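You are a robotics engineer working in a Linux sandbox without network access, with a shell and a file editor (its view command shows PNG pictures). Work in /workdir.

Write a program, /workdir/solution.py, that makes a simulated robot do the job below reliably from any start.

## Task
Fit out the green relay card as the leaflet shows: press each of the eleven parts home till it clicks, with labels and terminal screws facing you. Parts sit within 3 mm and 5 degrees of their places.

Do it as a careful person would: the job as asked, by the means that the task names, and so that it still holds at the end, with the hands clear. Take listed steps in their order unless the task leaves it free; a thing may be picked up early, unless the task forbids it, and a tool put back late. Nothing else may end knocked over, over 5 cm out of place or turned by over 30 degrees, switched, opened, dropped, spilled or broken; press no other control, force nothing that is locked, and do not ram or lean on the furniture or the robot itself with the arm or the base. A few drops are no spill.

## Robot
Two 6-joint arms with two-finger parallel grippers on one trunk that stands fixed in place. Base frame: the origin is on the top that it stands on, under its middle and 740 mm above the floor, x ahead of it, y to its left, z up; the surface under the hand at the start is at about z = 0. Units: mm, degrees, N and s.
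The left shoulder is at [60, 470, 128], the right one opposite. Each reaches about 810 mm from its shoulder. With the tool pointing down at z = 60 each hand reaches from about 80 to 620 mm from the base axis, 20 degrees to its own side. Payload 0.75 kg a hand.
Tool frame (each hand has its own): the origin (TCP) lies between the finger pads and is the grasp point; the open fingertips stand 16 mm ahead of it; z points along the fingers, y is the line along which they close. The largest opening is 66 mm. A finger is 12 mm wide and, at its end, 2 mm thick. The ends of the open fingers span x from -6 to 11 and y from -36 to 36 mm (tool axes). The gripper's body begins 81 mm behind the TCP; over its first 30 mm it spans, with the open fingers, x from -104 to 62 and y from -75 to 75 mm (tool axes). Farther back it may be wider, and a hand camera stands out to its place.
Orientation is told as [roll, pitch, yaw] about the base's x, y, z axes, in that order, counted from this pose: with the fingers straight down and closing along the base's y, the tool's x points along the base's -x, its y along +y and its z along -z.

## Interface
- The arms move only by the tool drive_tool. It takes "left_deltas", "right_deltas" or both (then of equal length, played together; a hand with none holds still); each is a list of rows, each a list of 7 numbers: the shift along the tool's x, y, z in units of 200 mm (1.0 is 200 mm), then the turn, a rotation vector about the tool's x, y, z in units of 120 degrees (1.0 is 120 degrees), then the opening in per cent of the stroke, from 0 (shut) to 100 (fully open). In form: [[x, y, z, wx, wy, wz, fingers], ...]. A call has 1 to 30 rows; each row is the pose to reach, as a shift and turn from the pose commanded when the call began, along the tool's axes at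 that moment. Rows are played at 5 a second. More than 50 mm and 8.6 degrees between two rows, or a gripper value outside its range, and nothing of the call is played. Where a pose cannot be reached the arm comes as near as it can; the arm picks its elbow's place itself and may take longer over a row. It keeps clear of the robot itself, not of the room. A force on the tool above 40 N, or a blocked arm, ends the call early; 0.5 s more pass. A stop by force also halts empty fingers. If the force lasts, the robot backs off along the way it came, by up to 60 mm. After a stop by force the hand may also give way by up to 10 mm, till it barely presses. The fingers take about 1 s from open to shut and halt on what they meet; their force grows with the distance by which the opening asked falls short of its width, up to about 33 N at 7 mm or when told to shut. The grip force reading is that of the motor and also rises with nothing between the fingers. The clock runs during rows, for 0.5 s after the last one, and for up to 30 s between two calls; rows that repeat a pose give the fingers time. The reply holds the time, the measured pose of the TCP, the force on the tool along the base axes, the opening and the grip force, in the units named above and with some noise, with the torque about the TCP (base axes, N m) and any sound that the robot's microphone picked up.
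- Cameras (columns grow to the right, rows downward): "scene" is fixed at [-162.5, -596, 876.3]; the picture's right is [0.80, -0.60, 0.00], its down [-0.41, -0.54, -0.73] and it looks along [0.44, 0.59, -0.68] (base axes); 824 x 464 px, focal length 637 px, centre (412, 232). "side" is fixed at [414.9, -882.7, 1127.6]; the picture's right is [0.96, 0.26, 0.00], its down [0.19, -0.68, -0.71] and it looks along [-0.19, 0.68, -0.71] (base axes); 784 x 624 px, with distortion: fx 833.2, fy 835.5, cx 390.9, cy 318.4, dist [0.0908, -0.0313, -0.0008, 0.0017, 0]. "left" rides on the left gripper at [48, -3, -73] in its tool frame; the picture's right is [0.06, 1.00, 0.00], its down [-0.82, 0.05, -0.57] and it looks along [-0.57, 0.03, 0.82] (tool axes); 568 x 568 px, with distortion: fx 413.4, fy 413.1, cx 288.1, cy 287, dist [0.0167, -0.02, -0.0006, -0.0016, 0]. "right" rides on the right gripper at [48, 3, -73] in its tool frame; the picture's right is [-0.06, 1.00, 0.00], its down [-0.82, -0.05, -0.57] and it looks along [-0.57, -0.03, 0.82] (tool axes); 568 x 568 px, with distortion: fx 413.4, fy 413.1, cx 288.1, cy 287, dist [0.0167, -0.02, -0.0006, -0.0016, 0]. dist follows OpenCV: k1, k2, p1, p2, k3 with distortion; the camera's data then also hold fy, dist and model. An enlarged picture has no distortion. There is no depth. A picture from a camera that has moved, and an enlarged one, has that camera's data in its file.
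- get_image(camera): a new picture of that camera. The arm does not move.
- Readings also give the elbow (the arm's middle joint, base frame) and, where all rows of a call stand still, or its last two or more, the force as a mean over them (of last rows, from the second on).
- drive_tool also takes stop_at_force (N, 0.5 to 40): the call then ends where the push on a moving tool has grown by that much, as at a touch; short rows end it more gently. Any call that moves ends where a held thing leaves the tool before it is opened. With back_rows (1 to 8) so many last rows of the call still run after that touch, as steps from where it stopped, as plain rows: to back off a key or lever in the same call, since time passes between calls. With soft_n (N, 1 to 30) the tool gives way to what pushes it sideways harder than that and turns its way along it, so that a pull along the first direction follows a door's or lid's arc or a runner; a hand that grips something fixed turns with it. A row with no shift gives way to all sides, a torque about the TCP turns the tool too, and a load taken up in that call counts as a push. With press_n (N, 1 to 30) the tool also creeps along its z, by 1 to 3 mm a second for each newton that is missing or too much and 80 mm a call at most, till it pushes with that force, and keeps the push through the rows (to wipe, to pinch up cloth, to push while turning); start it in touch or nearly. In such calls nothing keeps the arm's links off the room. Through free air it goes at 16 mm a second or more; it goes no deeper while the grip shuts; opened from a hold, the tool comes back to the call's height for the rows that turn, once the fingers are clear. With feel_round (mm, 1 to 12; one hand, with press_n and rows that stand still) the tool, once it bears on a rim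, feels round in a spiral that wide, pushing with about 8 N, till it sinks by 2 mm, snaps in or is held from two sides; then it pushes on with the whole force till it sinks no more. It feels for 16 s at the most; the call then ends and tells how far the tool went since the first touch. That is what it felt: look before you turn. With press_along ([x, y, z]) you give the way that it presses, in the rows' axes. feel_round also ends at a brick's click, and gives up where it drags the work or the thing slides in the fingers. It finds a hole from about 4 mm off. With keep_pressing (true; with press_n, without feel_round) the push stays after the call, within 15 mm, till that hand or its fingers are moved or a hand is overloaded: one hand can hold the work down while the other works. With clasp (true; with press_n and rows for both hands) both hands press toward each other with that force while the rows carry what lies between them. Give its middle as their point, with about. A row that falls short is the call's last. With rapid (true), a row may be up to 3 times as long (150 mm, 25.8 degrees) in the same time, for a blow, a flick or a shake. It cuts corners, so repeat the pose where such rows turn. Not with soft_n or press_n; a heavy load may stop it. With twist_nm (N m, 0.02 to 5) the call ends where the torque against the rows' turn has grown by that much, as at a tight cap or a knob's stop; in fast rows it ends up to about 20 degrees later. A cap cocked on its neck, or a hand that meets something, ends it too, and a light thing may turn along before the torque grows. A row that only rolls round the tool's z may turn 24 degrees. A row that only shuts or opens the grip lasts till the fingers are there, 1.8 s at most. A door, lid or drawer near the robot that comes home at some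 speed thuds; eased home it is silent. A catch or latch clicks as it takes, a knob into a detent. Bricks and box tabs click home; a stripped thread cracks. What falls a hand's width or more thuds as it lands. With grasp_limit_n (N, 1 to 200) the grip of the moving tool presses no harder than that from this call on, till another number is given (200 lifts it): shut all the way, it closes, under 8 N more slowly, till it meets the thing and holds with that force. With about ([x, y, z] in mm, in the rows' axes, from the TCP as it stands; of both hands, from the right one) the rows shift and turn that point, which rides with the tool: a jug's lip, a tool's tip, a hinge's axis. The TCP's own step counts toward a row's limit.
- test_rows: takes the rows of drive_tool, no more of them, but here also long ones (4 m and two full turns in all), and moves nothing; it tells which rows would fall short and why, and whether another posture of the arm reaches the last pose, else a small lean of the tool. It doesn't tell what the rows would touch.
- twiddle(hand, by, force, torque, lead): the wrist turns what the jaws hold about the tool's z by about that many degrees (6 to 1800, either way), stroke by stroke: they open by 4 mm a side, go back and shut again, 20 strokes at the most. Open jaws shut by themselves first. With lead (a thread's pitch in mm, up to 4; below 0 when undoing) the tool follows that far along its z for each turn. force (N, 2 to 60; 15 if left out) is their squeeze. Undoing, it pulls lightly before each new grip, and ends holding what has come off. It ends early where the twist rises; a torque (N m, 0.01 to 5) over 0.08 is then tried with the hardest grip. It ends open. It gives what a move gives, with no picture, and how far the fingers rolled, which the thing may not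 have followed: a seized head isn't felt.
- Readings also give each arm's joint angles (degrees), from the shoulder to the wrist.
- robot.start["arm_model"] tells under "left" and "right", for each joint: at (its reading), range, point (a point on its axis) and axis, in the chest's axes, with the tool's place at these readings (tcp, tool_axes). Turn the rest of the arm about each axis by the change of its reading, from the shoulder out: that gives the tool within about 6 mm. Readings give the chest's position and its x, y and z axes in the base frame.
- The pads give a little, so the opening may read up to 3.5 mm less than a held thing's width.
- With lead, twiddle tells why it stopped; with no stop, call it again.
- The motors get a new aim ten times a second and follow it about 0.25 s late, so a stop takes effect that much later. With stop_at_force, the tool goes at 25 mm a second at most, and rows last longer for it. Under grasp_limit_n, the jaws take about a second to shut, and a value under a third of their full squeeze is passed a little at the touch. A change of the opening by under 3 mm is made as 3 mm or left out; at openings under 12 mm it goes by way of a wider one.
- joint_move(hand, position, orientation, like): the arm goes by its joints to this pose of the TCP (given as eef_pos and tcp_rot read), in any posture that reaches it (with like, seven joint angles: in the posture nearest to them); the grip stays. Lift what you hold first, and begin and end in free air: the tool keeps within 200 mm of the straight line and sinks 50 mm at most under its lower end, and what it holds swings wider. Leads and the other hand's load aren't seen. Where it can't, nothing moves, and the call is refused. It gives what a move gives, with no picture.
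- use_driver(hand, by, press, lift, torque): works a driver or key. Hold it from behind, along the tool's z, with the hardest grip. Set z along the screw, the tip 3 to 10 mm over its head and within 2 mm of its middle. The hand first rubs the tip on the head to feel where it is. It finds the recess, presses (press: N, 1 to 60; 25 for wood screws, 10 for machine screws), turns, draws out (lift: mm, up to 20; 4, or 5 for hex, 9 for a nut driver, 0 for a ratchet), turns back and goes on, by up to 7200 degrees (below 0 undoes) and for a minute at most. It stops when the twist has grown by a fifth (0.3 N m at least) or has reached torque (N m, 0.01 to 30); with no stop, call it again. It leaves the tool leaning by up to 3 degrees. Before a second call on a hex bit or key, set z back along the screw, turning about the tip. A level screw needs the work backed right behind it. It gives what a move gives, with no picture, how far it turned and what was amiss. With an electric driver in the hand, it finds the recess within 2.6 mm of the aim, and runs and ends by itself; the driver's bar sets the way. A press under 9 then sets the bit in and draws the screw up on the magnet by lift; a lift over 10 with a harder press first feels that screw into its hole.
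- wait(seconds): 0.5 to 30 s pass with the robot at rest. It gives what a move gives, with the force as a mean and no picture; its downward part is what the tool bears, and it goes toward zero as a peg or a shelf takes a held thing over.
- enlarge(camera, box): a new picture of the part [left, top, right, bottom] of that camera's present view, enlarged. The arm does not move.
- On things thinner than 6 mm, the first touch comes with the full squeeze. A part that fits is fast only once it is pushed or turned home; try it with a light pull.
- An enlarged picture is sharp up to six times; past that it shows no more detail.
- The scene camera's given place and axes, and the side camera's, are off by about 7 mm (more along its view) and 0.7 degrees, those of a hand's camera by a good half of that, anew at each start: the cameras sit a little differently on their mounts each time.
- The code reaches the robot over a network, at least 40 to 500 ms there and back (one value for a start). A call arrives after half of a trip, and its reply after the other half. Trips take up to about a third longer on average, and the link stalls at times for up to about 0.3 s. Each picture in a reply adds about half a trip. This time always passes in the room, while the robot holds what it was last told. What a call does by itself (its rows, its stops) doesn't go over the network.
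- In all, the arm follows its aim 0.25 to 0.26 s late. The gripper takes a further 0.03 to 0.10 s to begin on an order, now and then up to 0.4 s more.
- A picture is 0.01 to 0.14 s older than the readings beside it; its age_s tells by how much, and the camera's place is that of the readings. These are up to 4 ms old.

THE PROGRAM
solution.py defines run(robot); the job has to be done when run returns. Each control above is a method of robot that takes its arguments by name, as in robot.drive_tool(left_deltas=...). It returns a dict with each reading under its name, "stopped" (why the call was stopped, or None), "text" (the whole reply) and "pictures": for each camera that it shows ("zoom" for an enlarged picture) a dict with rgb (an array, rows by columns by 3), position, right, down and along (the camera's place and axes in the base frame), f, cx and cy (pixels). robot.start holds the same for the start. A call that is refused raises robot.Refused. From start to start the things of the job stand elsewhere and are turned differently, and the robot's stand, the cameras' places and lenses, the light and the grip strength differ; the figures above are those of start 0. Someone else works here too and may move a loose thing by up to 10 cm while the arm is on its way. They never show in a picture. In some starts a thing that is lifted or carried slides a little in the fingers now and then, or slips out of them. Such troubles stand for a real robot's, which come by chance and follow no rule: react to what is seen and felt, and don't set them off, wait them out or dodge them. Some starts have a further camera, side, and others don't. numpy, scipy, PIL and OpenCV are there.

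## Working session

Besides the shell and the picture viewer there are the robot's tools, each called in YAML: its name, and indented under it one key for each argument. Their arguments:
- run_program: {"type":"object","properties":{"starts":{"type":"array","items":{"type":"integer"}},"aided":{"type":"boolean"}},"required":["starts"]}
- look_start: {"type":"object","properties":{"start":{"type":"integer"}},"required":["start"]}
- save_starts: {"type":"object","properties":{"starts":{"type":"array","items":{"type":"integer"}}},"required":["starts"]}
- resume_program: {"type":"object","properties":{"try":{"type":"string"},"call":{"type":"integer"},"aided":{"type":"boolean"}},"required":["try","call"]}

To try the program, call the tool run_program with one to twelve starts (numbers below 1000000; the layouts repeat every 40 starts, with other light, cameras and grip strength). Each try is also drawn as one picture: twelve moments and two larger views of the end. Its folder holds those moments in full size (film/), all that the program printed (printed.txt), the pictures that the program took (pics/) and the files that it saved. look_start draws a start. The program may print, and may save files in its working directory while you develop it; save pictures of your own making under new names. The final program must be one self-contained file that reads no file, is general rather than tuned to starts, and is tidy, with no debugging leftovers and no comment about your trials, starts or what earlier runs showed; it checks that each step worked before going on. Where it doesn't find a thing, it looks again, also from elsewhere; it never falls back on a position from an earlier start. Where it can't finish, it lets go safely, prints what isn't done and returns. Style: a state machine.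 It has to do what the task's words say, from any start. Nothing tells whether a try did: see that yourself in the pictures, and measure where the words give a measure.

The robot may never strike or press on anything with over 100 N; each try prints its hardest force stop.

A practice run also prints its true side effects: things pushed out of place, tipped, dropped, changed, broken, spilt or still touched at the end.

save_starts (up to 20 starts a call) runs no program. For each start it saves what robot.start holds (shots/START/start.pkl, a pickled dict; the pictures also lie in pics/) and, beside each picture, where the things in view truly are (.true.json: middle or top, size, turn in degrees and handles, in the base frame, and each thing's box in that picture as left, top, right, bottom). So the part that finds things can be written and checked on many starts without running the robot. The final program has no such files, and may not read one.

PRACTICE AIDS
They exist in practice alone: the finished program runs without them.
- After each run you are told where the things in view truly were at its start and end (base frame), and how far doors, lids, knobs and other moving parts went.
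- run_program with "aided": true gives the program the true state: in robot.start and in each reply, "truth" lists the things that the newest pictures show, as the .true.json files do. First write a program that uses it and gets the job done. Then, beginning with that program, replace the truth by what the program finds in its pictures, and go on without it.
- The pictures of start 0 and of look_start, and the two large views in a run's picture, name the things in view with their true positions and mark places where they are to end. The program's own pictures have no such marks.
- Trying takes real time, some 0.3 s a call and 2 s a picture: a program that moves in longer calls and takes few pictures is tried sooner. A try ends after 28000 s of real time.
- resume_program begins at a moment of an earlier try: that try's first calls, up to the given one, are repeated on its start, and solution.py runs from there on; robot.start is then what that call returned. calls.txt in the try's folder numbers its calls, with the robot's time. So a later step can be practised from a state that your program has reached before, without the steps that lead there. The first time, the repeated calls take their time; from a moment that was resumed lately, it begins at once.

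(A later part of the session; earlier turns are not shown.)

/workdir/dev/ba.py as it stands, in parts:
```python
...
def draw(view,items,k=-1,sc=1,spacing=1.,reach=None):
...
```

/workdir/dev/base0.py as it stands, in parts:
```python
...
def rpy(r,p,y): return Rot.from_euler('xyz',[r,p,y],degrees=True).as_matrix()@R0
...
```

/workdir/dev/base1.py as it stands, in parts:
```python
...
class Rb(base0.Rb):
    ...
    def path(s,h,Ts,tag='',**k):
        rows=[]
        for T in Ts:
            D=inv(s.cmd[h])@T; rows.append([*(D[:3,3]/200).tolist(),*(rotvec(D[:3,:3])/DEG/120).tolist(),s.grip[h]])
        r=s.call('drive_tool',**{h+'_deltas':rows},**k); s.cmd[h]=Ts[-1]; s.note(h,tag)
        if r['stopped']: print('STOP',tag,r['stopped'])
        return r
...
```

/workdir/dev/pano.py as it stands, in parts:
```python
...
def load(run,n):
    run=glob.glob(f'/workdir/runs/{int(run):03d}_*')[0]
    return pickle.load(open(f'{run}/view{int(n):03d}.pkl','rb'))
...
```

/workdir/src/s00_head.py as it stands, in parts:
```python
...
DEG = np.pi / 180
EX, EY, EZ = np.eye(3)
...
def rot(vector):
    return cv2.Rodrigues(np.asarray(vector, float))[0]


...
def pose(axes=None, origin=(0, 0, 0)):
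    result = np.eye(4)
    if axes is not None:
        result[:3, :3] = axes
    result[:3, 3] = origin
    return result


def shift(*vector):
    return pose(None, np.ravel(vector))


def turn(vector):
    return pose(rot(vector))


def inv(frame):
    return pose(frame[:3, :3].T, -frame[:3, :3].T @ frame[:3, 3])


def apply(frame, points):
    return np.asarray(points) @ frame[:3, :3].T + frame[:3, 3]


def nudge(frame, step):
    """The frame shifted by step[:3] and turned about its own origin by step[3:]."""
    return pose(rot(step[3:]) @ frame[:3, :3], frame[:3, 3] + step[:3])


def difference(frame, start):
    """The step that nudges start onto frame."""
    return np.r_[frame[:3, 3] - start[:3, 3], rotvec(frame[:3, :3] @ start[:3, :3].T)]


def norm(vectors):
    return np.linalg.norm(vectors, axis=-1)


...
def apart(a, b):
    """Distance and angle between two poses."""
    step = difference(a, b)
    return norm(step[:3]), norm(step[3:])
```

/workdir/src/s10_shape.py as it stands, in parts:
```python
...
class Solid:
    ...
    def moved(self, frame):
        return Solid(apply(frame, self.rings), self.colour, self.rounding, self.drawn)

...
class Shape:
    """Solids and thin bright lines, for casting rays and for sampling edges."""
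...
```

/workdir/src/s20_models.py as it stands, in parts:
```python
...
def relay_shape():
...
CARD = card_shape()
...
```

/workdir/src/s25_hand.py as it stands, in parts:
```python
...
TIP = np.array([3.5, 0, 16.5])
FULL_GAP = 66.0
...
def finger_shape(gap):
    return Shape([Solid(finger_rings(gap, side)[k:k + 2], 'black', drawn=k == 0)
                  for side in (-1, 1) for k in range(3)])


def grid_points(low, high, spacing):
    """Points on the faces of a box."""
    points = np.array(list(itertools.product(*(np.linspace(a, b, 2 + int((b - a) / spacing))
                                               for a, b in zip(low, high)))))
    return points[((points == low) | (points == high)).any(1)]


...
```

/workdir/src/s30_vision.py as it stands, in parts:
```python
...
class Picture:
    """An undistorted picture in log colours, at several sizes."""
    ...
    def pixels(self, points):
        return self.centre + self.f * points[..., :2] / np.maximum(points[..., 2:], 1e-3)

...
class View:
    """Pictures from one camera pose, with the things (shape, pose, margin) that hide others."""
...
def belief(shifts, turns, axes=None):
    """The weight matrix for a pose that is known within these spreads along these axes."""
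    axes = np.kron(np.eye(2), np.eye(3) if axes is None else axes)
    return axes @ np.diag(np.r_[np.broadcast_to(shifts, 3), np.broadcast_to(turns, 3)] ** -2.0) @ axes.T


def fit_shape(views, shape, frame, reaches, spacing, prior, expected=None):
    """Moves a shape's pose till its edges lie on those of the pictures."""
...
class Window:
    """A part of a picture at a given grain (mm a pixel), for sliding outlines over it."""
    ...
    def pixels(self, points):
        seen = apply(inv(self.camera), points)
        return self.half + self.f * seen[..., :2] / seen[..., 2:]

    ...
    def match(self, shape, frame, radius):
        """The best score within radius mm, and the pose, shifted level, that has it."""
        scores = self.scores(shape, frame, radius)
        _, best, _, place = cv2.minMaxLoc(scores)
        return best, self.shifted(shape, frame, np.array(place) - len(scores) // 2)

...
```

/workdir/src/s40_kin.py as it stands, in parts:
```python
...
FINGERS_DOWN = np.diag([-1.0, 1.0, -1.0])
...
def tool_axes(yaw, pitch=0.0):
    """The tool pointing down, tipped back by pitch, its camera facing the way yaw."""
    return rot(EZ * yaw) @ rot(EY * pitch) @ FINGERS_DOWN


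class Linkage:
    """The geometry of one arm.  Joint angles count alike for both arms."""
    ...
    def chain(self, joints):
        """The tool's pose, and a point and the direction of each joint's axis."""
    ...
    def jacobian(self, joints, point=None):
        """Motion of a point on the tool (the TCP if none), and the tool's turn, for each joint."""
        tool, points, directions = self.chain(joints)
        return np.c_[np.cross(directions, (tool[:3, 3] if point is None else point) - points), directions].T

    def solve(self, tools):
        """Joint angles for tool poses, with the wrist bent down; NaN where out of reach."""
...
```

```bash
cd /workdir/dev; cat > an5.py <<'EOF'
from base1 import *
st=pickle.load(open('/workdir/shots/0/start.pkl','rb')); L=Linkage(st['arm_model']['left'],st['chest position'])
log=pickle.load(open('/workdir/runs/006_start0/log.pkl','rb'))
X=[];prev=None
for e in log:
    if len(e)<8 or e[6]!='left': continue
    r=e[4]; T=pose(rpy(*r['left_tcp_rot']),r['left_eef_pos']); q=L.solve(T); qc=L.solve(e[7])
    if e[5]=='rand':
        T,P,A=L.chain(q); ms=[(2,(P[1]+P[2])/2,.8),(3,(P[2]+P[3])/2,.75),(6,P[3]+T[:3,:3]@[-10,0,70],.9)]
        g=np.array([sum(m*9.81e-3*np.cross(c-P[j],-EZ)@A[j] for k,c,m in ms if k>j) for j in range(6)])
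        X.append(((q-qc)/DEG,g,np.tanh((qc-prev)/DEG)))
    prev=qc
E,G,S=map(np.array,zip(*X))
for j in range(6):
    A=np.c_[G[:,j],S[:,j]]; c=np.linalg.lstsq(A,E[:,j],rcond=None)[0]; print(j,c,(E[:,j]-A@c).std().round(2),E[:,j].std().round(2),G[:,j].mean().round(2),G[:,j].std().round(2),S[:,j].mean().round(2), 'kp',57.3/c[0] if c[0] else 0)
EOF
python an5.py
```

```text
0 [0. 0.] 0.12 0.12 0.0 0.0 0.0 kp 0
1 [ 0.11 -0.56] 0.37 0.48 6.62 1.01 0.65 kp 514.9541149748819
2 [0.05 0.01] 0.43 0.43 3.56 0.09 1.0 kp 1125.6583130646306
3 [ 0.5  -0.17] 0.12 0.17 0.01 0.15 0.04 kp 115.425867365603
4 [ 0.17 -0.11] 0.34 0.34 -0.06 0.09 -1.0 kp 345.17942649064156
5 [ 3.13 -0.11] 0.14 0.19 -0.0 0.02 0.08 kp 18.281258925118006
```

```bash
cd /workdir; cat > src/s50_arm.py <<'EOF'
from s25_hand import *
from s30_vision import *
from s40_kin import *


# ---------------------------------------------------------------- driving an arm

ROW_SHIFT, ROW_TURN, MOST_ROWS = 200.0, 120 * DEG, 30
SAG = np.array([0, 0.3, 0.25, 0, 0, 0]) * DEG


class Trouble(Exception):
    """A step did not work out."""


def camera_pose(data):
    left, _, right = np.linalg.svd(np.stack([data['right'], data['down'], data['along']], 1))
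    return pose(left @ right, data['position'])


def line(start, goal, stride):
    """Poses along a straight line, at most stride mm apart."""
    step = difference(goal, start)
    count = int(max(norm(step[:3]) / stride, norm(step[3:]) / (7 * DEG))) + 1
    return [nudge(start, step * (k + 1) / count) for k in range(count)]


class Arm:
    """One arm and its camera.  All poses are true ones: the readings' errors are taken out."""

    def __init__(self, robot, side):
        self.robot, self.side = robot, side
        self.linkage = Linkage(robot.start['arm_model'][side], robot.start['chest position'])
        self.offsets, self.trim = np.zeros(6), np.zeros(6)
        self.opening, self.heard = FULL_GAP, ''
        self.read(robot.start)
        self.command = self.reading
        self.goal = self.tool
        self.lens = Picture(robot.start['pictures'][side])
        self.told_mount = inv(self.reading) @ camera_pose(robot.start['pictures'][side])
        self.mount = self.told_mount

    def read(self, reply):
        angles = reply[self.side + '_tcp_rot']
        self.reading = pose(Rotation.from_euler('xyz', angles, degrees=True).as_matrix() @ FINGERS_DOWN,
                            reply[self.side + '_eef_pos'])
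        self.read_joints = self.joints_at(self.reading, self.linkage.angles(reply[self.side + '_joint angles']))
        self.gap, self.squeeze = reply[self.side + '_finger_gap'], reply[self.side + '_finger_force']
        self.force = np.array(reply[self.side + '_contact_force'])

    def joints_at(self, reading, near):
        """The joint readings, with their rounding made good from the pose that was read."""
        weights = np.array([1, 1, 1, 100, 100, 100])
        slopes = self.linkage.jacobian(near) * weights[:, None]
        miss = difference(reading, self.linkage.tool(near)) * weights
        return near + np.linalg.solve(slopes.T @ slopes + 2500 * np.eye(6), slopes.T @ miss)

    @property
    def joints(self):
        return self.read_joints + self.offsets

    @property
    def tool(self):
        return self.linkage.tool(self.joints)

    def command_for(self, goal):
        joints = self.linkage.solve(nudge(goal, self.trim))
        if not np.isfinite(joints).all():
            raise Trouble('a pose is out of reach')
        return self.linkage.tool(joints - self.offsets - SAG)

    def drive(self, goals, rest=2, **options):
        """Goes through these poses.  Gives why the arm was stopped, or None."""
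        commands = [self.command]
        for goal in goals:
            commands += line(commands[-1], self.command_for(goal), 48)
        commands = commands[1:] + commands[-1:] * rest
        self.goal = goals[-1] if goals else self.goal
        for first in range(0, len(commands), MOST_ROWS):
            batch = commands[first:first + MOST_ROWS]
            steps = [difference(inv(self.command) @ command, np.eye(4)) for command in batch]
            rows = [np.r_[step[:3] / ROW_SHIFT, step[3:] / ROW_TURN, 100 * self.opening / FULL_GAP].tolist()
                    for step in steps]
            reply = self.robot.drive_tool(**{self.side + '_deltas': rows}, **options)
            self.command = batch[-1]
            self.read(reply)
            self.heard += reply['text']
            if reply['stopped']:
                self.command, self.goal, self.trim = self.reading, self.tool, np.zeros(6)
                return reply['stopped']
        return None

    def move(self, goal, stride=20, rest=2, **options):
        return self.drive(line(self.goal, goal, stride), rest, **options)

    def jump(self, goal):
        """Goes to a pose by the joints, after which the commanded pose is known exactly."""
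        self.trim = np.zeros(6)
        command = self.command_for(goal)
        angles = Rotation.from_matrix(command[:3, :3] @ FINGERS_DOWN).as_euler('xyz', degrees=True)
        self.read(self.robot.joint_move(hand=self.side, position=command[:3, 3].tolist(), orientation=angles.tolist()))
        self.command, self.goal = command, goal

    def grip(self, opening, **options):
        self.opening = float(np.clip(opening, 0, FULL_GAP))
        self.drive([], 2, **options)

    def look(self, points=None, border=10):
        """A view through the hand's camera, enlarged to these points if any are given."""
        size = self.lens.size
        low, high = 0 * size, size
        if points is not None:
            at = self.lens.pixels(apply(inv(self.tool @ self.mount), points))
            low, high = np.clip(at.min(0) - border, 0, size), np.clip(at.max(0) + border, 0, size)
        side = max((high - low).max(), size[0] / 6)
        corner = np.clip((low + high - side) / 2, 0, size - side)
        data = self.robot.enlarge(camera=self.side, box=[int(v) for v in (*corner, *(corner + side))])['pictures']['zoom']
        joints = self.joints_at(camera_pose(data) @ inv(self.told_mount), self.read_joints)
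        return self.placed(Shot(None, [Picture(data)], arm=self, joints=joints, gap=self.gap))

    def placed(self, shot):
        """Sets where a shot was taken from, by the present calibration."""
        shot.tool = self.linkage.tool(shot.joints + self.offsets)
        shot.camera, shot.blockers = shot.tool @ self.mount, [(finger_shape(shot.gap), shot.tool, 0.8)]
        return shot


@dataclass
class Shot(View):
    """A view from a hand's camera."""
    arm: Arm = None
    joints: np.ndarray = None
    gap: float = FULL_GAP
    tool: np.ndarray = None
EOF
cat > src/s55_calib.py <<'EOF'
from s50_arm import *


# ---------------------------------------------------------------- calibration

def carry(origin, point, axes):
    """Turns a step about origin, told along axes, into a base-frame step about point."""
    return np.block([[axes, np.cross(axes.T, point - origin).T], [np.zeros((3, 3)), axes]])


class Calibration:
    """Finds the card's pose, the joints' offsets and the cameras' mounts from views of the card."""

    def __init__(self, arms):
        self.arms, self.card, self.sightings, self.mounts = arms, None, [], {}

    def find_mount(self, arm, shots):
        """Places the camera on the hand by where the fingers show in its pictures."""
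        fingers = Shape([solid.moved(inv(arm.told_mount)) for solid in finger_shape(FULL_GAP).solids])
        fit = fit_shape([View(np.eye(4), shot.pictures) for shot in shots], fingers, np.eye(4),
                        [10, 8, 6, 4, 2, 1, 1], 1, belief(5, 0.4 * DEG))
        found = fit.quality > 0.6
        arm.mount = arm.told_mount @ inv(fit.frame) if found else arm.told_mount
        self.mounts[arm] = arm.mount, belief(0.8 if found else 5, 0.4 * DEG)

    def add(self, shot, fit):
        self.sightings.append((shot.arm, shot.joints, inv(shot.camera) @ fit.frame, np.linalg.inv(fit.information)))
        self.card = fit.frame if self.card is None else self.card
        for _ in range(4):
            self.improve()

    def improve(self):
        size = 6 + 12 * len(self.arms)
        weight, pull = np.zeros((size, size)), np.zeros(size)
        lean = np.cross(EZ, self.card[:3, 2])
        priors = [(np.r_[0, 0, self.card[2, 3], lean], belief((1e3, 1e3, 0.05), (1e-4, 1e-4, 1)))]
        for arm in self.arms:
            mount, trust = self.mounts.get(arm, (arm.told_mount, belief(5, 0.4 * DEG)))
            priors += [(arm.offsets, np.eye(6) / (np.array([1, 1, 1, 3, 3, 4]) * DEG) ** 2),
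                       (difference(arm.mount, mount), trust)]
        for index, (miss, trust) in enumerate(priors):
            block = slice(6 * index, 6 * index + 6)
            weight[block, block], pull[block] = trust, trust @ miss
        self.misses = []
        for arm, joints, seen, spread in self.sightings:
            tool = arm.linkage.tool(joints + arm.offsets)
            camera = tool @ arm.mount
            card = camera @ seen
            by_joints = arm.linkage.jacobian(joints + arm.offsets, card[:3, 3])
            first = 6 + 12 * self.arms.index(arm)
            slopes = np.zeros((6, size))
            slopes[:, :6] = -np.eye(6)
            slopes[:, first:first + 12] = np.c_[by_joints, carry(camera[:3, 3], card[:3, 3], tool[:3, :3])]
            trust = np.linalg.inv(4 * spread + by_joints @ by_joints.T * (0.03 * DEG) ** 2
                                  + np.linalg.inv(belief(0.15, 0.05 * DEG)))
            miss = difference(card, self.card)
            self.misses.append(miss)
            if sum(other is arm for other, *_ in self.sightings) > 4:
                trust /= 1 + miss @ trust @ miss / 60
            weight += slopes.T @ trust @ slopes
            pull += slopes.T @ trust @ miss
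        steps = -np.linalg.solve(weight, pull).reshape(-1, 6)
        self.card = nudge(self.card, steps[0])
        for arm, offsets, mount in zip(self.arms, steps[1::2], steps[2::2]):
            arm.offsets, arm.mount = arm.offsets + offsets, nudge(arm.mount, mount)
EOF
cat > dev/ex.py <<'EOF'
import sys; sys.path[:0]=['/workdir/src','/workdir/dev']
from s55_calib import *
import pickle,time,ba
np.set_printoptions(precision=2,suppress=True,linewidth=200)
U=np.array([1,1,1,1/DEG,1/DEG,1/DEG])
def aimat(arm,P,dist,yaw,pitch=0,roll=0,ray=(-.45,0,.89)):
    R=tool_axes(yaw*DEG,pitch*DEG)@rot(EX*roll*DEG); return pose(R,np.array(P,float)-R@(arm.mount[:3,3]+np.array(ray)*dist))
def calibrate(robot):
    a=Arm(robot,'left'); cal=Calibration([a]); C=pose(rot(-EZ*np.pi/2),(252,70,0))
    for k,(d,y,p,r) in enumerate(((300,-80,0,0),(230,-170,10,0),(200,10,15,0),(170,-60,20,10),(230,-70,-15,-10))):
        a.jump(aimat(a,(250,80,16),d,y,p,r)); a.drive([],1); s=a.look()
        if k==0: cal.find_mount(a,[s]); a.placed(s)
        f=fit_shape([s],CARD,C if cal.card is None else cal.card,[20,16,12,8,4,2,1,1][3*(k>0):],2,belief(30,.1))
        cal.add(s,f); print('cal',round(f.quality,2),a.offsets/DEG,difference(a.mount,a.told_mount)*U,cal.card[:3,3])
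    print(np.array(cal.misses)*U)
    return a,cal
N=[0]
def snap(s,items,tag):
    N[0]+=1; cv2.imwrite(f'x{N[0]:03d}_{tag}.png',ba.draw(s,items,reach=.7))
def settle(a,goal,tol=.6,n=6,off=np.eye(4),gain=.8,ztol=1.2):
    for i in range(n):
        e=difference(goal@off,a.tool@off); print('  settle',e*U,a.force)
        if norm(e[:2])<tol and abs(e[2])<ztol: return True
        a.trim=a.trim+e*([gain]*3+[.3]*3); a.move(goal)
def locate(a,shape,xy,bases,yaw=-60,pitch=15):
    P=np.r_[xy,10]; a.jump(aimat(a,P,210,yaw,pitch)); a.drive([],1)
    s=a.look(P+grid_points((-40,-40,-10),(40,40,40),100)); best=[]
    w=Window(s,s.pictures[0],P+[0,0,8],70,.7)
    for B in bases:
        for y in range(0,360,8):
            F=turn(EZ*y*DEG)@B; c=apply(F,shape.corners); F=shift(np.r_[xy,0]-np.r_[apply(F,shape.middle)[:2],c[:,2].min()])@F
            best.append(w.match(shape,F,16))
    best.sort(key=lambda b:-b[0])
    f=max((fit_shape([s],shape,F,[3,2,1.5,1,.7],1,belief((5,5,.7),(.03,.03,.2))) for _,F in best[:4]),key=lambda f:f.quality)
    print('located',best[0][0],f.quality,f.frame[:3,3]); snap(s,[(shape,f.frame)],'loc'); return f.frame
def inhand(a,shape,G,tag,cal=None):
    s=a.look(apply(a.tool@G,shape.corners),40)
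    f=fit_shape([s],shape,s.tool@G,[3,2,1.5,1,.7,.5],.7,belief(3,.1)); G2=inv(s.tool)@f.frame
    print(tag,'q',round(f.quality,2),'slip',difference(G2,G)*U,'sd',np.sqrt(np.diag(np.linalg.inv(f.information)))*U,'gap',a.gap,a.squeeze)
    if cal: print('   in card',difference(inv(cal.card)@f.frame,np.eye(4))*U)
    snap(s,[(shape,f.frame)],tag); return G2
def keep(name,**k):
    a=k['a']; r=a.robot; a.robot=None; pickle.dump(k,open('/workdir/dev/'+name+'.pkl','wb')); a.robot=r
def back(robot,name):
    k=pickle.load(open('/workdir/dev/'+name+'.pkl','rb')); k['a'].robot=robot; k['a'].read(robot.start); return k
def sound(a):
    t=[l for l in a.heard.split('\n') if 'sound' in l.lower() or 'click' in l.lower() or 'hear' in l.lower()]; a.heard=''; return t
EOF
cat > solution.py <<'EOF'
import sys; sys.path.insert(0,'/workdir/dev')
from ex import *
def run(robot):
    t=time.time()
    a,cal=calibrate(robot); sh=relay_shape()
    F=locate(a,sh,(172,250),[np.eye(4)])
    seat=cal.card@shift(-87,55,26-5.9)
    best=None
    for y in (0,180):
        Tp=pose(tool_axes(y*DEG),(0,0,22))@shift(-TIP); q=a.linkage.solve(np.array([F@Tp,seat@Tp])); c=np.abs(q[:,5]).max()
        if best is None or c<best[0]: best=c,Tp
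    Tp=best[1]; G=inv(Tp); T=F@Tp
    a.jump(shift(0,0,80)@T); a.opening=44; a.move(shift(0,0,25)@T); settle(a,a.goal,1.5); a.move(T,10); settle(a,T,1.)
    a.grip(0); print('gripped',a.gap,a.squeeze,difference(a.tool,T)*U); G=inhand(a,sh,G,'table')
    a.move(shift(0,0,70)@T); G=inhand(a,sh,G,'lifted')
    a.jump(shift(0,0,70)@seat@inv(G)); a.move(shift(0,0,16)@seat@inv(G)); settle(a,a.goal,1.5)
    G=inhand(a,sh,G,'hover',cal)
    s=a.look(); s.blockers.append((sh,s.tool@G,1.5)); f=fit_shape([s],CARD,cal.card,[2,1,1,.7],1.5,belief(1,.01)); print('card',f.quality,difference(f.frame@inv(cal.card)@seat,seat)*U); snap(s,[(CARD,f.frame)],'card')
    seat=f.frame@inv(cal.card)@seat
    keep('hover1',a=a,cal=cal,G=G,seat=seat)
    for z in (13,11,9.5,8,7,6,5,4,3,2,1,0,-1,-2,-3,-4,-5,-6,-7,-8,-10,-12):
        goal=shift(0,0,z)@seat@inv(G)
        st=a.move(goal); e=difference(a.tool@G,seat); print(z,e*U,a.force,a.gap,sound(a),st)
        if e[2]>4: a.trim[:2]-=.7*e[:2]
        if a.force[2]>30 or st: break
    G=inhand(a,sh,G,'pressed',cal)
    a.move(seat@inv(G)); print(difference(a.tool@G,seat)*U,a.force)
    a.grip(44); a.move(shift(0,0,50)@a.goal); a.grip(66)
    inhand(a,sh,inv(a.tool)@seat,'after',cal); print(a.heard[-1200:]); print(time.time()-t)
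EOF
```

```text
(no output)
```

run_program:
  starts: [0]
  aided: true

```text
start 0: the program ran to its end; ended at 72 s after 59 calls; force stops 0; side effects: none; picture: runs/010_start0/film.png
truly, at the start (base frame, mm): plug-in relay middle [412.0, 376.0, 21.0], turned -79.0 degrees; plug-in relay middle [170.0, 252.0, 21.0], turned 99.0 degrees; plug-in relay middle [200.0, 390.0, 21.0], turned -32.0 degrees; timer module middle [345.0, 341.0, 24.0], turned 84.0 degrees; processor module middle [376.0, 270.0, 11.0], turned 11.0 degrees; orange terminal block middle [366.0, -32.0, 12.0], turned -176.0 degrees; green terminal block middle [141.0, -98.0, 8.0], turned -123.0 degrees; grey terminal block middle [242.0, -202.0, 12.0], turned -157.0 degrees; red fuse middle [122.0, -1.0, 3.0], turned 149.0 degrees; beige fuse middle [167.0, -162.0, 3.0], turned -67.0 degrees; fuse cover middle [377.0, 117.0, 16.0], turned 30.0 degrees; clogged element middle [390.0, -440.0, 18.0], turned 90.0 degrees; leaflet middle [541.0, -560.0, 133.0], turned -90.0 degrees; scrap tray middle [280.0, -365.0, 15.0], turned -90.0 degrees; parts holder middle [310.0, -135.0, 7.0], turned -90.0 degrees
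truly, at the end (base frame, mm): plug-in relay middle [412.0, 376.0, 21.0], turned -79.0 degrees; plug-in relay middle [233.0, 299.0, 21.0], turned 93.0 degrees; plug-in relay middle [200.0, 390.0, 21.0], turned -32.0 degrees; timer module middle [345.0, 341.0, 24.0], turned 84.0 degrees; processor module middle [376.0, 270.0, 11.0], turned 11.0 degrees; orange terminal block middle [366.0, -32.0, 12.0], turned -176.0 degrees; green terminal block middle [141.0, -98.0, 8.0], turned -123.0 degrees; grey terminal block middle [242.0, -202.0, 12.0], turned -157.0 degrees; red fuse middle [122.0, -1.0, 3.0], turned 149.0 degrees; beige fuse middle [167.0, -162.0, 3.0], turned -67.0 degrees; fuse cover middle [377.0, 117.0, 16.0], turned 30.0 degrees; clogged element middle [390.0, -440.0, 18.0], turned 90.0 degrees; leaflet middle [541.0, -560.0, 133.0], turned -90.0 degrees; leaflet middle [543.0, 51.0, 133.0], turned -90.0 degrees; scrap tray middle [280.0, -365.0, 15.0], turned -90.0 degrees; parts holder middle [310.0, -135.0, 7.0], turned -90.0 degrees
1.63 -2.56  0.85  0.08 -0.13 -0.1 ] [0.  0.3 1.5] 0.0 [] None
1 [ 1.76 -2.53 -0.73  0.16 -0.02 -0.08] [-1.1  0.2  0.8] 0.0 [] None
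0 [ 1.92 -2.82 -1.15  0.16 -0.1  -0.1 ] [0.3 0.9 1. ] 0.0 [] None
-1 [ 2.25 -3.19 -1.77  0.05 -0.14  0.  ] [0.2 0.8 1.8] 0.0 [] None
-2 [ 2.58 -3.55 -3.36 -0.02 -0.15  0.02] [0.4 0.7 1. ] 0.0 [] None
-3 [ 2.75 -3.64 -4.57 -0.   -0.22  0.01] [ 1.1 -1.2  2.1] 0.0 [] None
-4 [ 2.61 -3.45 -5.16 -0.02 -0.15  0.04] [ 1.4 -0.5  1. ] 0.0 [] None
-5 [ 2.49 -3.19 -5.37  0.06 -0.14  0.03] [ 0.4 -1.4  1.2] 0.0 [] None
-6 [ 2.77 -3.54 -6.48 -0.01 -0.21  0.01] [ 0.1 -0.6  1. ] 0.0 [] None
-7 [ 2.8  -3.61 -7.2  -0.11 -0.26  0.03] [-0.6 -0.6  0.9] 0.0 [] None
-8 [ 3.02 -3.91 -8.9  -0.13 -0.28  0.04] [ 0.1 -0.7  1.8] 0.0 [] None
-10 [  2.67  -3.4  -11.98   0.08  -0.13   0.05] [0.5 0.8 0.9] 0.0 [] None
-12 [  2.31  -2.96 -14.29  -0.01  -0.17   0.08] [ 0.9 -0.7  1.8] 0.0 [] None
pressed q 0.51 slip [-5.37 -0.41  4.46 -2.77 -4.65 -1.24] sd [0.11 0.17 0.38 0.33 0.2  0.36] gap 0.0 25.7
   in card [-91.02  56.57   2.65  -2.43   4.56   0.89]
[  1.22   0.84 -10.36   1.27   0.54   0.17] [ 3.3 -3.9 -0.8]
after q 0.2 slip [-5.5   1.61 10.54 -3.33 -1.13 -0.51] sd [0.1  0.23 0.73 0.32 0.21 0.29] gap 66.0 0.2
   in card [-93.88  51.87  10.82  -2.95   0.93   0.51]
, -1.1]
right_mean force: [-0.34, 0.27, 0.24]
right_moment: [0.02, -0.01, 0.0]
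right_finger_gap: 66.0
right_finger_force: 0.0
right_joint angles: [0.1, -3.6, 0.0, 99.0, -0.1, 85.6, 0.0]
right_elbow: [101.2, -469.9, 431.0]
left joints allow a turn about the tool's z of: [320.0, -20.0]
chest position: [-0.1, -0.0, 128.1]
chest axes: [[1.0, 0.0, 0.0], [0.0, 1.0, 0.0], [0.0, 0.0, 1.0]]time_s: 71.7
left_eef_pos: [308.7, 148.8, 96.8]
left_tcp_rot: [3.1, -2.5, 96.5]
left_contact_force: [-0.6, 0.9, -1.8]
left_mean force: [-0.3, -0.39, -2.16]
left_moment: [-0.1, -0.04, 0.03]
left_finger_gap: 66.0
left_finger_force: 0.2
left_joint angles: [51.6, 15.6, 0.0, 94.9, 1.4, 73.2, 147.7]
left_elbow: [145.9, 362.1, 400.9]
right_eef_pos: [395.9, -469.6, 203.2]
right_tcp_rot: [-0.1, 1.0, 0.1]
right_contact_force: [-0.5, -0.2, 0.0]
right_mean force: [-0.04, -0.04, 0.03]
right_moment: [0.04, -0.01, 0.01]
right_finger_gap: 66.0
right_finger_force: 0.1
right_joint angles: [0.1, -3.6, 0.0, 99.0, -0.1, 85.6, 0.0]
right_elbow: [101.2, -469.9, 431.0]
left joints allow a turn about the tool's z of: [320.0, -20.0]
chest position: [-0.1, -0.0, 128.1]
chest axes: [[1.0, 0.0, 0.0], [0.0, 1.0, 0.0], [0.0, 0.0, 1.0]]
85.9006998538971
```

```bash
cd /workdir; head -42 runs/010_start0/printed.txt
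```

```text
cal 0.76 [-0.   -0.24 -0.18 -2.59  1.95  0.01] [-0.17 -2.05  0.18 -0.25 -0.19  0.01] [251.63  66.07  -0.  ]
cal 0.43 [-0.    0.84 -1.46 -0.9   1.06 -0.45] [-1.97 -2.45 -0.09  1.38  0.19  0.13] [260.96  59.04  -0.  ]
cal 0.87 [-0.04  0.16 -0.99 -1.71  1.82  0.58] [-4.15 -2.96  0.18  0.57  0.58  0.3 ] [252.77  61.71   0.  ]
cal 0.84 [-0.32 -0.29 -0.33 -1.99  1.83  5.  ] [-3.75 -1.13 -0.14 -0.1   0.55 -0.05] [245.43  62.78   0.01]
cal 0.78 [-0.06 -0.23 -0.28 -2.41  2.12  4.6 ] [-1.01 -1.97  0.24 -0.22 -0.02  0.06] [243.46  64.57   0.  ]
[[-0.17 -0.32  0.05  0.07 -0.03 -0.07]
 [ 2.98 -0.07  2.31 -0.11  2.22 -0.01]
 [-0.01  0.26 -0.22 -0.09 -0.02  0.08]
 [-0.22  0.04 -0.15  0.12 -0.12 -0.01]
 [-0.01  0.06  0.13  0.03  0.04 -0.02]]
located 0.6664297410502719 0.8070966966172075 [161.96 247.4   -0.89]
  settle [-0.75  1.02 -0.81  0.43  0.11 -0.12] [-0.1 -0.8  0.7]
  settle [-0.25  1.37 -1.51  0.09 -0.   -0.19] [0.5 0.  2. ]
  settle [ 0.1   0.85 -0.18  0.21  0.04 -0.01] [-0.8 -1.3  2. ]
gripped 0.0 25.7 [ 0.34 -0.21 -0.04 -0.06 -0.23  0.11]
table q 0.05 slip [-0.79 -0.3   0.11 -0.8   4.12  0.14] sd [2.46 2.28 1.91 2.18 3.51 5.38] gap 0.0 25.7
lifted q 0.06 slip [-1.16 -0.07 -1.4  -0.68  0.43  0.82] sd [2.36 2.21 1.83 1.85 3.8  4.24] gap 0.0 25.6
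  settle [-0.33  1.17 -2.34  0.06 -0.05 -0.06] [ 0.5 -0.8  2.2]
  settle [ 0.04  0.76  0.17  0.07 -0.04  0.02] [ 0.9 -0.7  1.7]
hover q 0.26 slip [ 0.85 -4.77  0.31 10.13  1.18  2.67] sd [0.26 0.29 0.86 0.4  0.33 0.6 ] gap 0.0 25.6
   in card [-85.8   59.41  35.47   9.83  -0.9   -3.49]
card 0.8937355690797593 [ 0.37  0.91  0.65 -0.16 -0.41  0.02]
13 [-0.91  2.64  8.78  0.4   0.13 -0.13] [-0.7  0.7 -0.1] 0.0 [] None
11 [-0.79  2.34  7.59  0.42  0.15 -0.12] [-2.   1.8  0.2] 0.0 [] None
9.5 [-0.25  1.59  5.4   0.52  0.25 -0.11] [-1.9  3.2 -0.5] 0.0 [] None
8 [-0.52  0.05  4.01  0.44  0.23 -0.1 ] [-0.7  2.4  0.3] 0.0 [] None
7 [-0.27 -0.13  4.1   0.44  0.15 -0.12] [-1.1  1.6  0.3] 0.0 [] None
6 [-0.04  0.01  3.12  0.53  0.25 -0.1 ] [-2.4  2.4 -0.1] 0.0 [] None
5 [ 0.45 -0.84  1.99  0.43  0.14 -0.11] [-1.9  1.8  0.9] 0.0 [] None
4 [ 0.76 -1.4   1.88  0.33  0.09 -0.1 ] [-0.7  2.4 -0.1] 0.0 [] None
3 [ 1.73 -2.57  1.04  0.08 -0.13 -0.1 ] [0.3 0.6 0.4] 0.0 [] None
2 [ 1.63 -2.56  0.85  0.08 -0.13 -0.1 ] [0.  0.3 1.5] 0.0 [] None
1 [ 1.76 -2.53 -0.73  0.16 -0.02 -0.08] [-1.1  0.2  0.8] 0.0 [] None
0 [ 1.92 -2.82 -1.15  0.16 -0.1  -0.1 ] [0.3 0.9 1. ] 0.0 [] None
-1 [ 2.25 -3.19 -1.77  0.05 -0.14  0.  ] [0.2 0.8 1.8] 0.0 [] None
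-2 [ 2.58 -3.55 -3.36 -0.02 -0.15  0.02] [0.4 0.7 1. ] 0.0 [] None
-3 [ 2.75 -3.64 -4.57 -0.   -0.22  0.01] [ 1.1 -1.2  2.1] 0.0 [] None
-4 [ 2.61 -3.45 -5.16 -0.02 -0.15  0.04] [ 1.4 -0.5  1. ] 0.0 [] None
-5 [ 2.49 -3.19 -5.37  0.06 -0.14  0.03] [ 0.4 -1.4  1.2] 0.0 [] None
-6 [ 2.77 -3.54 -6.48 -0.01 -0.21  0.01] [ 0.1 -0.6  1. ] 0.0 [] None
-7 [ 2.8  -3.61 -7.2  -0.11 -0.26  0.03] [-0.6 -0.6  0.9] 0.0 [] None
-8 [ 3.02 -3.91 -8.9  -0.13 -0.28  0.04] [ 0.1 -0.7  1.8] 0.0 [] None
```

```bash
cd /workdir/dev; cat > an6.py <<'EOF'
from base1 import *
st=pickle.load(open('/workdir/shots/0/start.pkl','rb')); L=Linkage(st['arm_model']['left'],st['chest position'])
log=pickle.load(open('/workdir/runs/006_start0/log.pkl','rb'))
q0=None
for e in log:
    if len(e)<8 or e[6]!='left': continue
    r=e[4]; T=pose(rpy(*r['left_tcp_rot']),r['left_eef_pos']); q=(L.solve(T)+L.angles(r['left_joint angles']))/2; qc=L.solve(e[7])
    if q0 is None and e[5]=='down': q0=qc
    if e[5] in('sweep0','sweep2','sweep4','sweep5'):
        j=int(e[5][5]); tau=L.jacobian(q).T@np.r_[np.array(r.get('left_mean force',r['left_contact_force']))/1000,r['left_moment']]
        print(j,'%5.1f'%((qc-q0)[j]/DEG),(q-q0)/DEG,-tau[1:3]/[265,227]/DEG)
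EOF
python an6.py
```

```text
0   0.3 [ 0.4   0.46  0.26 -0.03 -0.17  0.21] [0.08 0.11]
0   0.6 [ 0.4   0.46  0.27  0.15 -0.17 -0.12] [-0.02 -0.02]
0   0.9 [ 0.61  0.5   0.27  0.18 -0.12 -0.12] [0.07 0.14]
0   1.2 [ 1.22  0.48  0.3  -0.05 -0.12  0.1 ] [0.07 0.1 ]
0   1.5 [ 1.4   0.46  0.35 -0.05 -0.14  0.32] [0.01 0.04]
0   1.2 [ 1.39  0.48  0.33 -0.02 -0.1   0.24] [0.04 0.04]
0   0.9 [ 1.17  0.49  0.32 -0.02 -0.09  0.03] [0.05 0.12]
0   0.6 [ 0.79  0.49  0.32  0.09  0.09 -0.03] [-0.02 -0.07]
0   0.3 [ 0.59  0.48  0.34  0.11 -0.05  0.06] [0.08 0.21]
0   0.0 [ 0.29  0.48  0.36  0.11 -0.06 -0.03] [0.06 0.17]
0  -0.3 [-0.03  0.49  0.32 -0.09  0.07  0.09] [-0.13 -0.31]
0  -0.6 [-0.28  0.5   0.33 -0.07 -0.04  0.1 ] [0.07 0.12]
0  -0.9 [-0.61  0.5   0.34 -0.12 -0.06  0.02] [0.03 0.12]
0  -1.2 [-0.99  0.56  0.34 -0.07 -0.14 -0.03] [0.05 0.12]
0  -1.5 [-1.41  0.56  0.32  0.09  0.07 -0.08] [-0.06 -0.27]
0  -1.2 [-1.41  0.56  0.32  0.09  0.07 -0.03] [-0.05 -0.11]
0  -0.9 [-1.16  0.58  0.31  0.13 -0.02 -0.1 ] [0.03 0.07]
0  -0.6 [-0.9   0.56  0.33  0.14 -0.02  0.01] [ 0. -0.]
0  -0.3 [-0.42  0.53  0.32 -0.03  0.19  0.09] [-0.08 -0.24]
0   0.0 [-0.2   0.5   0.33 -0.01  0.1   0.1 ] [0.07 0.07]
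2   0.3 [ 0.07  0.43  0.56  0.18 -0.12 -0.12] [0.09 0.18]
2   0.6 [ 0.07  0.48  0.7   0.17  0.08 -0.11] [-0.03 -0.03]
2   0.9 [ 0.03  0.5   0.91  0.15 -0.04 -0.1 ] [0.07 0.11]
2   1.2 [-0.    0.49  1.25  0.12  0.   -0.24] [0.05 0.1 ]
2   1.5 [-0.02  0.5   1.51  0.13  0.   -0.26] [0.09 0.18]
2   1.2 [-0.    0.51  1.5   0.08  0.02 -0.22] [-0.05 -0.11]
2   0.9 [-0.02  0.5   1.49  0.18  0.06 -0.26] [-0.04 -0.26]
2   0.6 [-0.01  0.49  0.98  0.17  0.32 -0.25] [-0.   -0.24]
2   0.3 [-0.03  0.56  0.91  0.22  0.3  -0.34] [ 0.04 -0.1 ]
2   0.0 [-0.12  0.56  0.62  0.21  0.32 -0.42] [-0.07 -0.32]
2  -0.3 [-0.1   0.55  0.61 -0.01  0.08 -0.2 ] [-0.06 -0.17]
2  -0.6 [-0.09  0.54  0.25  0.01  0.06 -0.19] [-0.13 -0.35]
2  -0.9 [-0.09  0.58 -0.03  0.08  0.14 -0.2 ] [-0.13 -0.22]
2  -1.2 [-0.08  0.56 -0.45  0.16  0.08 -0.16] [-0.07 -0.24]
2  -1.5 [-0.09  0.59 -0.78  0.25  0.09 -0.18] [-0.03 -0.06]
2  -1.2 [-0.08  0.59 -0.8   0.25  0.11 -0.18] [-0.   -0.02]
2  -0.9 [-0.08  0.59 -0.8   0.07  0.09 -0.09] [-0.01 -0.09]
2  -0.6 [-0.09  0.6  -0.51  0.08  0.   -0.1 ] [0.09 0.24]
2  -0.3 [-0.09  0.59 -0.31  0.26 -0.12 -0.09] [0.1  0.16]
2   0.0 [-0.1   0.57 -0.27  0.22  0.12 -0.16] [0.02 0.  ]
4   0.3 [-0.02  0.68  0.2  -0.18  0.28  0.06] [-0.    0.02]
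4   0.6 [-0.02  0.68  0.2  -0.18  0.28  0.06] [0.06 0.13]
4   0.9 [-0.01  0.69  0.21 -0.02  0.41  0.1 ] [0.03 0.11]
4   1.2 [ 0.    0.67  0.23 -0.04  1.12  0.11] [0.08 0.02]
4   1.5 [ 0.01  0.66  0.24 -0.04  1.11  0.12] [-0.  0.]
4   1.2 [ 0.01  0.66  0.24 -0.04  1.11  0.12] [-0.02 -0.11]
4   0.9 [ 0.01  0.67  0.23 -0.04  1.11  0.12] [ 0.   -0.12]
4   0.6 [-0.    0.67  0.23 -0.01  0.66  0.1 ] [0.06 0.04]
4   0.3 [ 0.01  0.68  0.22 -0.01  0.66  0.11] [-0.08 -0.2 ]
4  -0.0 [-0.09  0.69  0.21  0.09  0.26 -0.11] [-0.03  0.04]
4  -0.3 [-0.08  0.7   0.2   0.09  0.26 -0.11] [ 0.05 -0.01]
4  -0.6 [-0.08  0.71  0.18  0.16 -0.11 -0.16] [0.04 0.06]
4  -0.9 [-0.09  0.69  0.19 -0.05 -0.81  0.03] [0.08 0.21]
4  -1.2 [-0.09  0.69  0.2  -0.05 -0.87  0.03] [ 0.03 -0.08]
4  -1.5 [-0.09  0.67  0.25  0.   -1.46  0.  ] [0.   0.09]
4  -1.2 [-0.1   0.66  0.32  0.   -1.52 -0.05] [0.08 0.31]
4  -0.9 [-0.08  0.68  0.31  0.17 -1.13 -0.06] [ 0.   -0.04]
4  -0.6 [-0.1   0.68  0.29  0.   -0.97 -0.  ] [0.02 0.06]
4  -0.3 [-0.1   0.68  0.32  0.19 -0.72 -0.15] [0.02 0.18]
4  -0.0 [-0.2   0.65  0.34  0.18 -0.33 -0.23] [-0.05  0.08]
5   0.3 [-0.18  0.65  0.34  0.08 -0.3  -0.19] [-0.04 -0.06]
5   0.6 [-0.07  0.68  0.29 -0.04 -0.1   0.59] [-0.   -0.04]
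5   0.9 [-0.07  0.67  0.3  -0.04 -0.1   0.6 ] [-0.   -0.11]
5   1.2 [-0.07  0.67  0.3  -0.03 -0.09  1.09] [-0.05  0.03]
5   1.5 [ 0.    0.67  0.3  -0.03 -0.09  1.67] [0.01 0.1 ]
5   1.2 [ 0.01  0.66  0.32 -0.03 -0.1   1.37] [-0.    0.14]
5   0.9 [ 0.01  0.6   0.38 -0.03 -0.11  1.37] [-0.03  0.15]
5   0.6 [ 0.02  0.59  0.41 -0.06 -0.21  1.2 ] [0.06 0.13]
5   0.3 [-0.    0.61  0.4   0.09 -0.12  0.38] [-0.    0.01]
5  -0.0 [-0.    0.61  0.4   0.09 -0.12  0.38] [0.04 0.05]
5  -0.3 [ 0.02  0.6   0.41  0.06 -0.22  0.17] [-0.01 -0.03]
5  -0.6 [ 0.02  0.59  0.43 -0.12 -0.24  0.1 ] [-0.01  0.01]
5  -0.9 [ 0.    0.61  0.42  0.28 -0.18 -1.11] [-0.05 -0.04]
5  -1.2 [ 0.    0.61  0.42  0.28 -0.18 -1.11] [-0.06 -0.01]
5  -1.5 [ 0.02  0.62  0.41  0.08 -0.13 -1.2 ] [-0.06 -0.23]
5  -1.2 [ 0.02  0.67  0.34  0.08 -0.11 -1.2 ] [-0.01 -0.1 ]
5  -0.9 [ 0.01  0.67  0.36  0.1  -0.24 -1.21] [0.07 0.21]
5  -0.6 [-0.    0.64  0.41 -0.02 -0.03 -0.55] [0.01 0.02]
5  -0.3 [-0.    0.65  0.34 -0.01 -0.02 -0.15] [-0.04  0.03]
5  -0.0 [-0.    0.65  0.39 -0.01 -0.02 -0.15] [ 0.02 -0.02]
```

```bash
cd /workdir
python - <<'EOF'
import re
p='/workdir/dev/ex.py'; s=open(p).read()
s=s.replace("[3*(k>0):],2,belief(30,.1))\n        cal.add(s,f);",",2,belief(30,.1))\n        if f.quality<.65: f=fit_shape([s],CARD,f.frame,[12,8,6,4,2,1,1],2,belief(30,.1))\n        if f.quality<.65: print('bad',f.quality); continue\n        cal.add(s,f);")
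open(p,'w').write(s)
EOF
cat > solution.py <<'EOF'
import sys; sys.path.insert(0,'/workdir/dev')
from ex import *
def run(robot):
    t=time.time()
    a,cal=calibrate(robot); sh=relay_shape()
    seat=cal.card@shift(-87,55,26-5.9)
    xy=np.array([170,252])
    for k in range(2):
        F=locate(a,sh,xy-[7,3],[np.eye(4)])
        best=None
        for y in (0,180):
            Tp=pose(tool_axes(y*DEG),(0,0,22))@shift(-TIP); q=a.linkage.solve(np.array([F@Tp,seat@Tp])); c=np.abs(q[:,5]).max()
            if best is None or c<best[0]: best=c,Tp
        Tp=best[1]; G=inv(Tp); T=F@Tp
        a.jump(shift(0,0,80)@T)
        for z in (80,50,28):
            a.move(shift(0,0,z)@T)
            tr=robot.get_image(camera='scene')['truth']; tr=tr['things'] if isinstance(tr,dict) else tr
            new=min((np.array(x['centre'][:2]) for x in tr if 'relay' in x['name']),key=lambda c:norm(c-xy)); print(z,new)
        if norm(new-xy)<3: break
        xy=new
    a.opening=44; settle(a,a.goal,1.5); a.move(T,10); settle(a,T,1.)
    a.grip(0); print('gripped',a.gap,a.squeeze,difference(a.tool,T)*U); G=inhand(a,sh,G,'table')
    a.move(shift(0,0,70)@T); G=inhand(a,sh,G,'lifted')
    a.jump(shift(0,0,70)@seat@inv(G)); a.move(shift(0,0,16)@seat@inv(G)); settle(a,a.goal,1.5)
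    G=inhand(a,sh,G,'hover',cal)
    s=a.look(); s.blockers.append((sh,s.tool@G,1.5)); f=fit_shape([s],CARD,cal.card,[2,1,1,.7],1.5,belief(1,.01)); print('card',f.quality,difference(f.frame@inv(cal.card)@seat,seat)*U); snap(s,[(CARD,f.frame)],'card')
    seat=f.frame@inv(cal.card)@seat
    keep('hover1',a=a,cal=cal,G=G,seat=seat)
    for k in range(10):
        st=a.drive([shift(0,0,z)@seat@inv(G) for z in (14,14,10,7,5,3)]); e=difference(a.tool@G,seat); print(k,e*U,a.force,a.gap,sound(a),st)
        a.trim[:2]-=.7*e[:2]
    G=inhand(a,sh,G,'landed',cal)
    for z in (2,1,0,-1.5,-3,-4.5,-6,-7.5,-9,-11,-13):
        goal=shift(0,0,z)@seat@inv(G)
        st=a.move(goal); e=difference(a.tool@G,seat); print(z,e*U,a.force,a.gap,sound(a),st)
        if a.force[2]>30 or st: break
    G=inhand(a,sh,G,'pressed',cal)
    a.move(seat@inv(G)); print(difference(a.tool@G,seat)*U,a.force)
    a.grip(44); a.move(shift(0,0,50)@a.goal); a.grip(66)
    inhand(a,sh,inv(a.tool)@seat,'after',cal); print(time.time()-t)
EOF
```

```text
(no output)
```

run_program:
  starts: [0]
  aided: true

```text
start 0: the program ran to its end; ended at 84 s after 64 calls; force stops 0; side effects: none; picture: runs/011_start0/film.png
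truly, at the start (base frame, mm): plug-in relay middle [412.0, 376.0, 21.0], turned -79.0 degrees; plug-in relay middle [170.0, 252.0, 21.0], turned 99.0 degrees; plug-in relay middle [200.0, 390.0, 21.0], turned -32.0 degrees; timer module middle [345.0, 341.0, 24.0], turned 84.0 degrees; processor module middle [376.0, 270.0, 11.0], turned 11.0 degrees; orange terminal block middle [366.0, -32.0, 12.0], turned -176.0 degrees; green terminal block middle [141.0, -98.0, 8.0], turned -123.0 degrees; grey terminal block middle [242.0, -202.0, 12.0], turned -157.0 degrees; red fuse middle [122.0, -1.0, 3.0], turned 149.0 degrees; beige fuse middle [167.0, -162.0, 3.0], turned -67.0 degrees; fuse cover middle [377.0, 117.0, 16.0], turned 30.0 degrees; clogged element middle [390.0, -440.0, 18.0], turned 90.0 degrees; leaflet middle [541.0, -560.0, 133.0], turned -90.0 degrees; scrap tray middle [280.0, -365.0, 15.0], turned -90.0 degrees; parts holder middle [310.0, -135.0, 7.0], turned -90.0 degrees
truly, at the end (base frame, mm): plug-in relay middle [412.0, 376.0, 21.0], turned -79.0 degrees; plug-in relay middle [310.0, 157.0, 42.0], turned -90.0 degrees; plug-in relay middle [200.0, 390.0, 21.0], turned -32.0 degrees; timer module middle [345.0, 341.0, 24.0], turned 84.0 degrees; processor module middle [376.0, 270.0, 11.0], turned 11.0 degrees; orange terminal block middle [366.0, -32.0, 12.0], turned -176.0 degrees; green terminal block middle [141.0, -98.0, 8.0], turned -123.0 degrees; grey terminal block middle [242.0, -202.0, 12.0], turned -157.0 degrees; red fuse middle [122.0, -1.0, 3.0], turned 149.0 degrees; beige fuse middle [167.0, -162.0, 3.0], turned -67.0 degrees; fuse cover middle [377.0, 117.0, 16.0], turned 30.0 degrees; clogged element middle [390.0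, -440.0, 18.0], turned 90.0 degrees; leaflet middle [541.0, -560.0, 133.0], turned -90.0 degrees; scrap tray middle [280.0, -365.0, 15.0], turned -90.0 degrees; leaflet middle [543.0, 51.0, 133.0], turned -90.0 degrees; parts holder middle [310.0, -135.0, 7.0], turned -90.0 degrees
 -2.67  1.91 -1.6   0.39] sd [0.14 0.08 0.1  0.1  0.22 0.13] gap 26.9 33.5
lifted q 0.64 slip [ 0.01  0.08 -0.04 -0.14  0.   -0.14] sd [0.14 0.07 0.12 0.11 0.21 0.14] gap 26.9 33.3
  settle [-0.13 -0.22 -0.17  0.05  0.06 -0.21] [ 0.4 -0.5  1.3]
hover q 0.76 slip [ 1.46  0.27 -0.3  -0.31  1.75  0.09] sd [0.11 0.09 0.09 0.13 0.17 0.13] gap 26.9 33.0
   in card [-85.93  54.69  36.19  -0.27  -1.69   0.12]
card 0.9345352320712589 [ 0.9  -0.07  0.39  0.07 -0.21  0.09]
0 [ 0.56  0.21  3.61 -0.25 -0.08  0.14] [-0.5  0.6  1.4] 26.9 [] None
1 [ 0.84 -0.58  4.41 -0.25 -0.09  0.14] [ 0.6 -0.1  1.6] 26.9 [] None
2 [-0.05 -0.39  4.3  -0.16 -0.09  0.23] [1.3 0.1 1.9] 26.9 [] None
3 [-0.06  0.16  3.98 -0.09 -0.09  0.13] [ 0.8 -0.6  1.6] 26.9 [] None
4 [ 0.03 -0.69  4.99 -0.17 -0.1   0.12] [0.5 0.2 0.9] 26.9 [] None
5 [-0.02  0.47  4.38 -0.06 -0.16  0.14] [ 1.  -1.2  2.2] 26.9 [] None
6 [ 0.08  0.11  4.99 -0.14 -0.15  0.13] [ 0.4 -1.2  0.5] 26.9 [] None
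7 [-0.2   0.41  4.19 -0.15 -0.16  0.03] [1.2 0.1 1.6] 26.9 [] None
8 [ 0.48 -0.1   4.98 -0.18 -0.18 -0.07] [-0.8 -0.7  0.5] 26.9 [] None
9 [ 0.    0.33  4.8  -0.1  -0.06  0.02] [ 0.9 -0.4  1.5] 26.9 [] None
landed q 0.77 slip [ 0.01  0.09  0.01 -0.21  0.04 -0.1 ] sd [0.1  0.09 0.09 0.13 0.16 0.13] gap 26.9 32.5
   in card [-87.57  55.36  25.27   0.05   0.03   0.19]
2 [-0.15  0.37  4.18 -0.2   0.13  0.15] [-0.4 -1.1  0.6] 26.9 [] None
1 [ 0.25 -0.06  2.17 -0.12  0.14  0.15] [ 0.1 -0.2  0.7] 26.9 [] None
0 [-0.02  0.26  1.26 -0.11  0.12  0.15] [ 1.8 -0.3  2.8] 26.9 [] None
-1.5 [ 0.2  -0.1   1.17 -0.2   0.09  0.16] [-0.2 -0.2  8.2] 26.9 [] None
-3 [ 0.37 -0.25  1.16 -0.27  0.01  0.16] [-1.1 -0.2 10.5] 26.9 [] None
-4.5 [ 0.58 -0.27  1.05 -0.3   0.    0.15] [-1.1  2.7 14.3] 26.9 [] None
-6 [ 0.65 -0.31  1.04 -0.41 -0.11  0.15] [-1.8  3.1 16.3] 26.9 [] None
-7.5 [ 0.74 -0.41  0.94 -0.57 -0.21  0.08] [-3.4  3.2 17.9] 26.9 [] None
-9 [ 0.94 -0.51  0.92 -0.6  -0.24  0.09] [-4.8  5.7 21.6] 26.9 [] None
-11 [ 1.11 -0.67  0.91 -0.86 -0.46  0.1 ] [-5.   6.6 24.9] 26.9 [] None
-13 [ 1.18 -0.82  0.81 -0.93 -0.54  0.1 ] [-4.9  7.  26.8] 26.8 [] None
pressed q 0.78 slip [-0.34  0.27 -0.14 -0.61 -0.77  0.08] sd [0.12 0.09 0.09 0.12 0.18 0.13] gap 26.8 33.2
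   in card [-86.85  56.19  21.16   0.09   0.05   0.09]
[ 0.79 -0.51  1.24 -0.28 -0.04  0.11] [-0.8 -0.1  9.5]
after q 0.79 slip [-0.58 -2.29 -0.86  2.57 -1.19  0.12] sd [0.08 0.08 0.15 0.11 0.12 0.13] gap 65.8 0.0
   in card [-88.03  57.85  21.46   2.76   1.39  -0.09]
119.64142274856567
```

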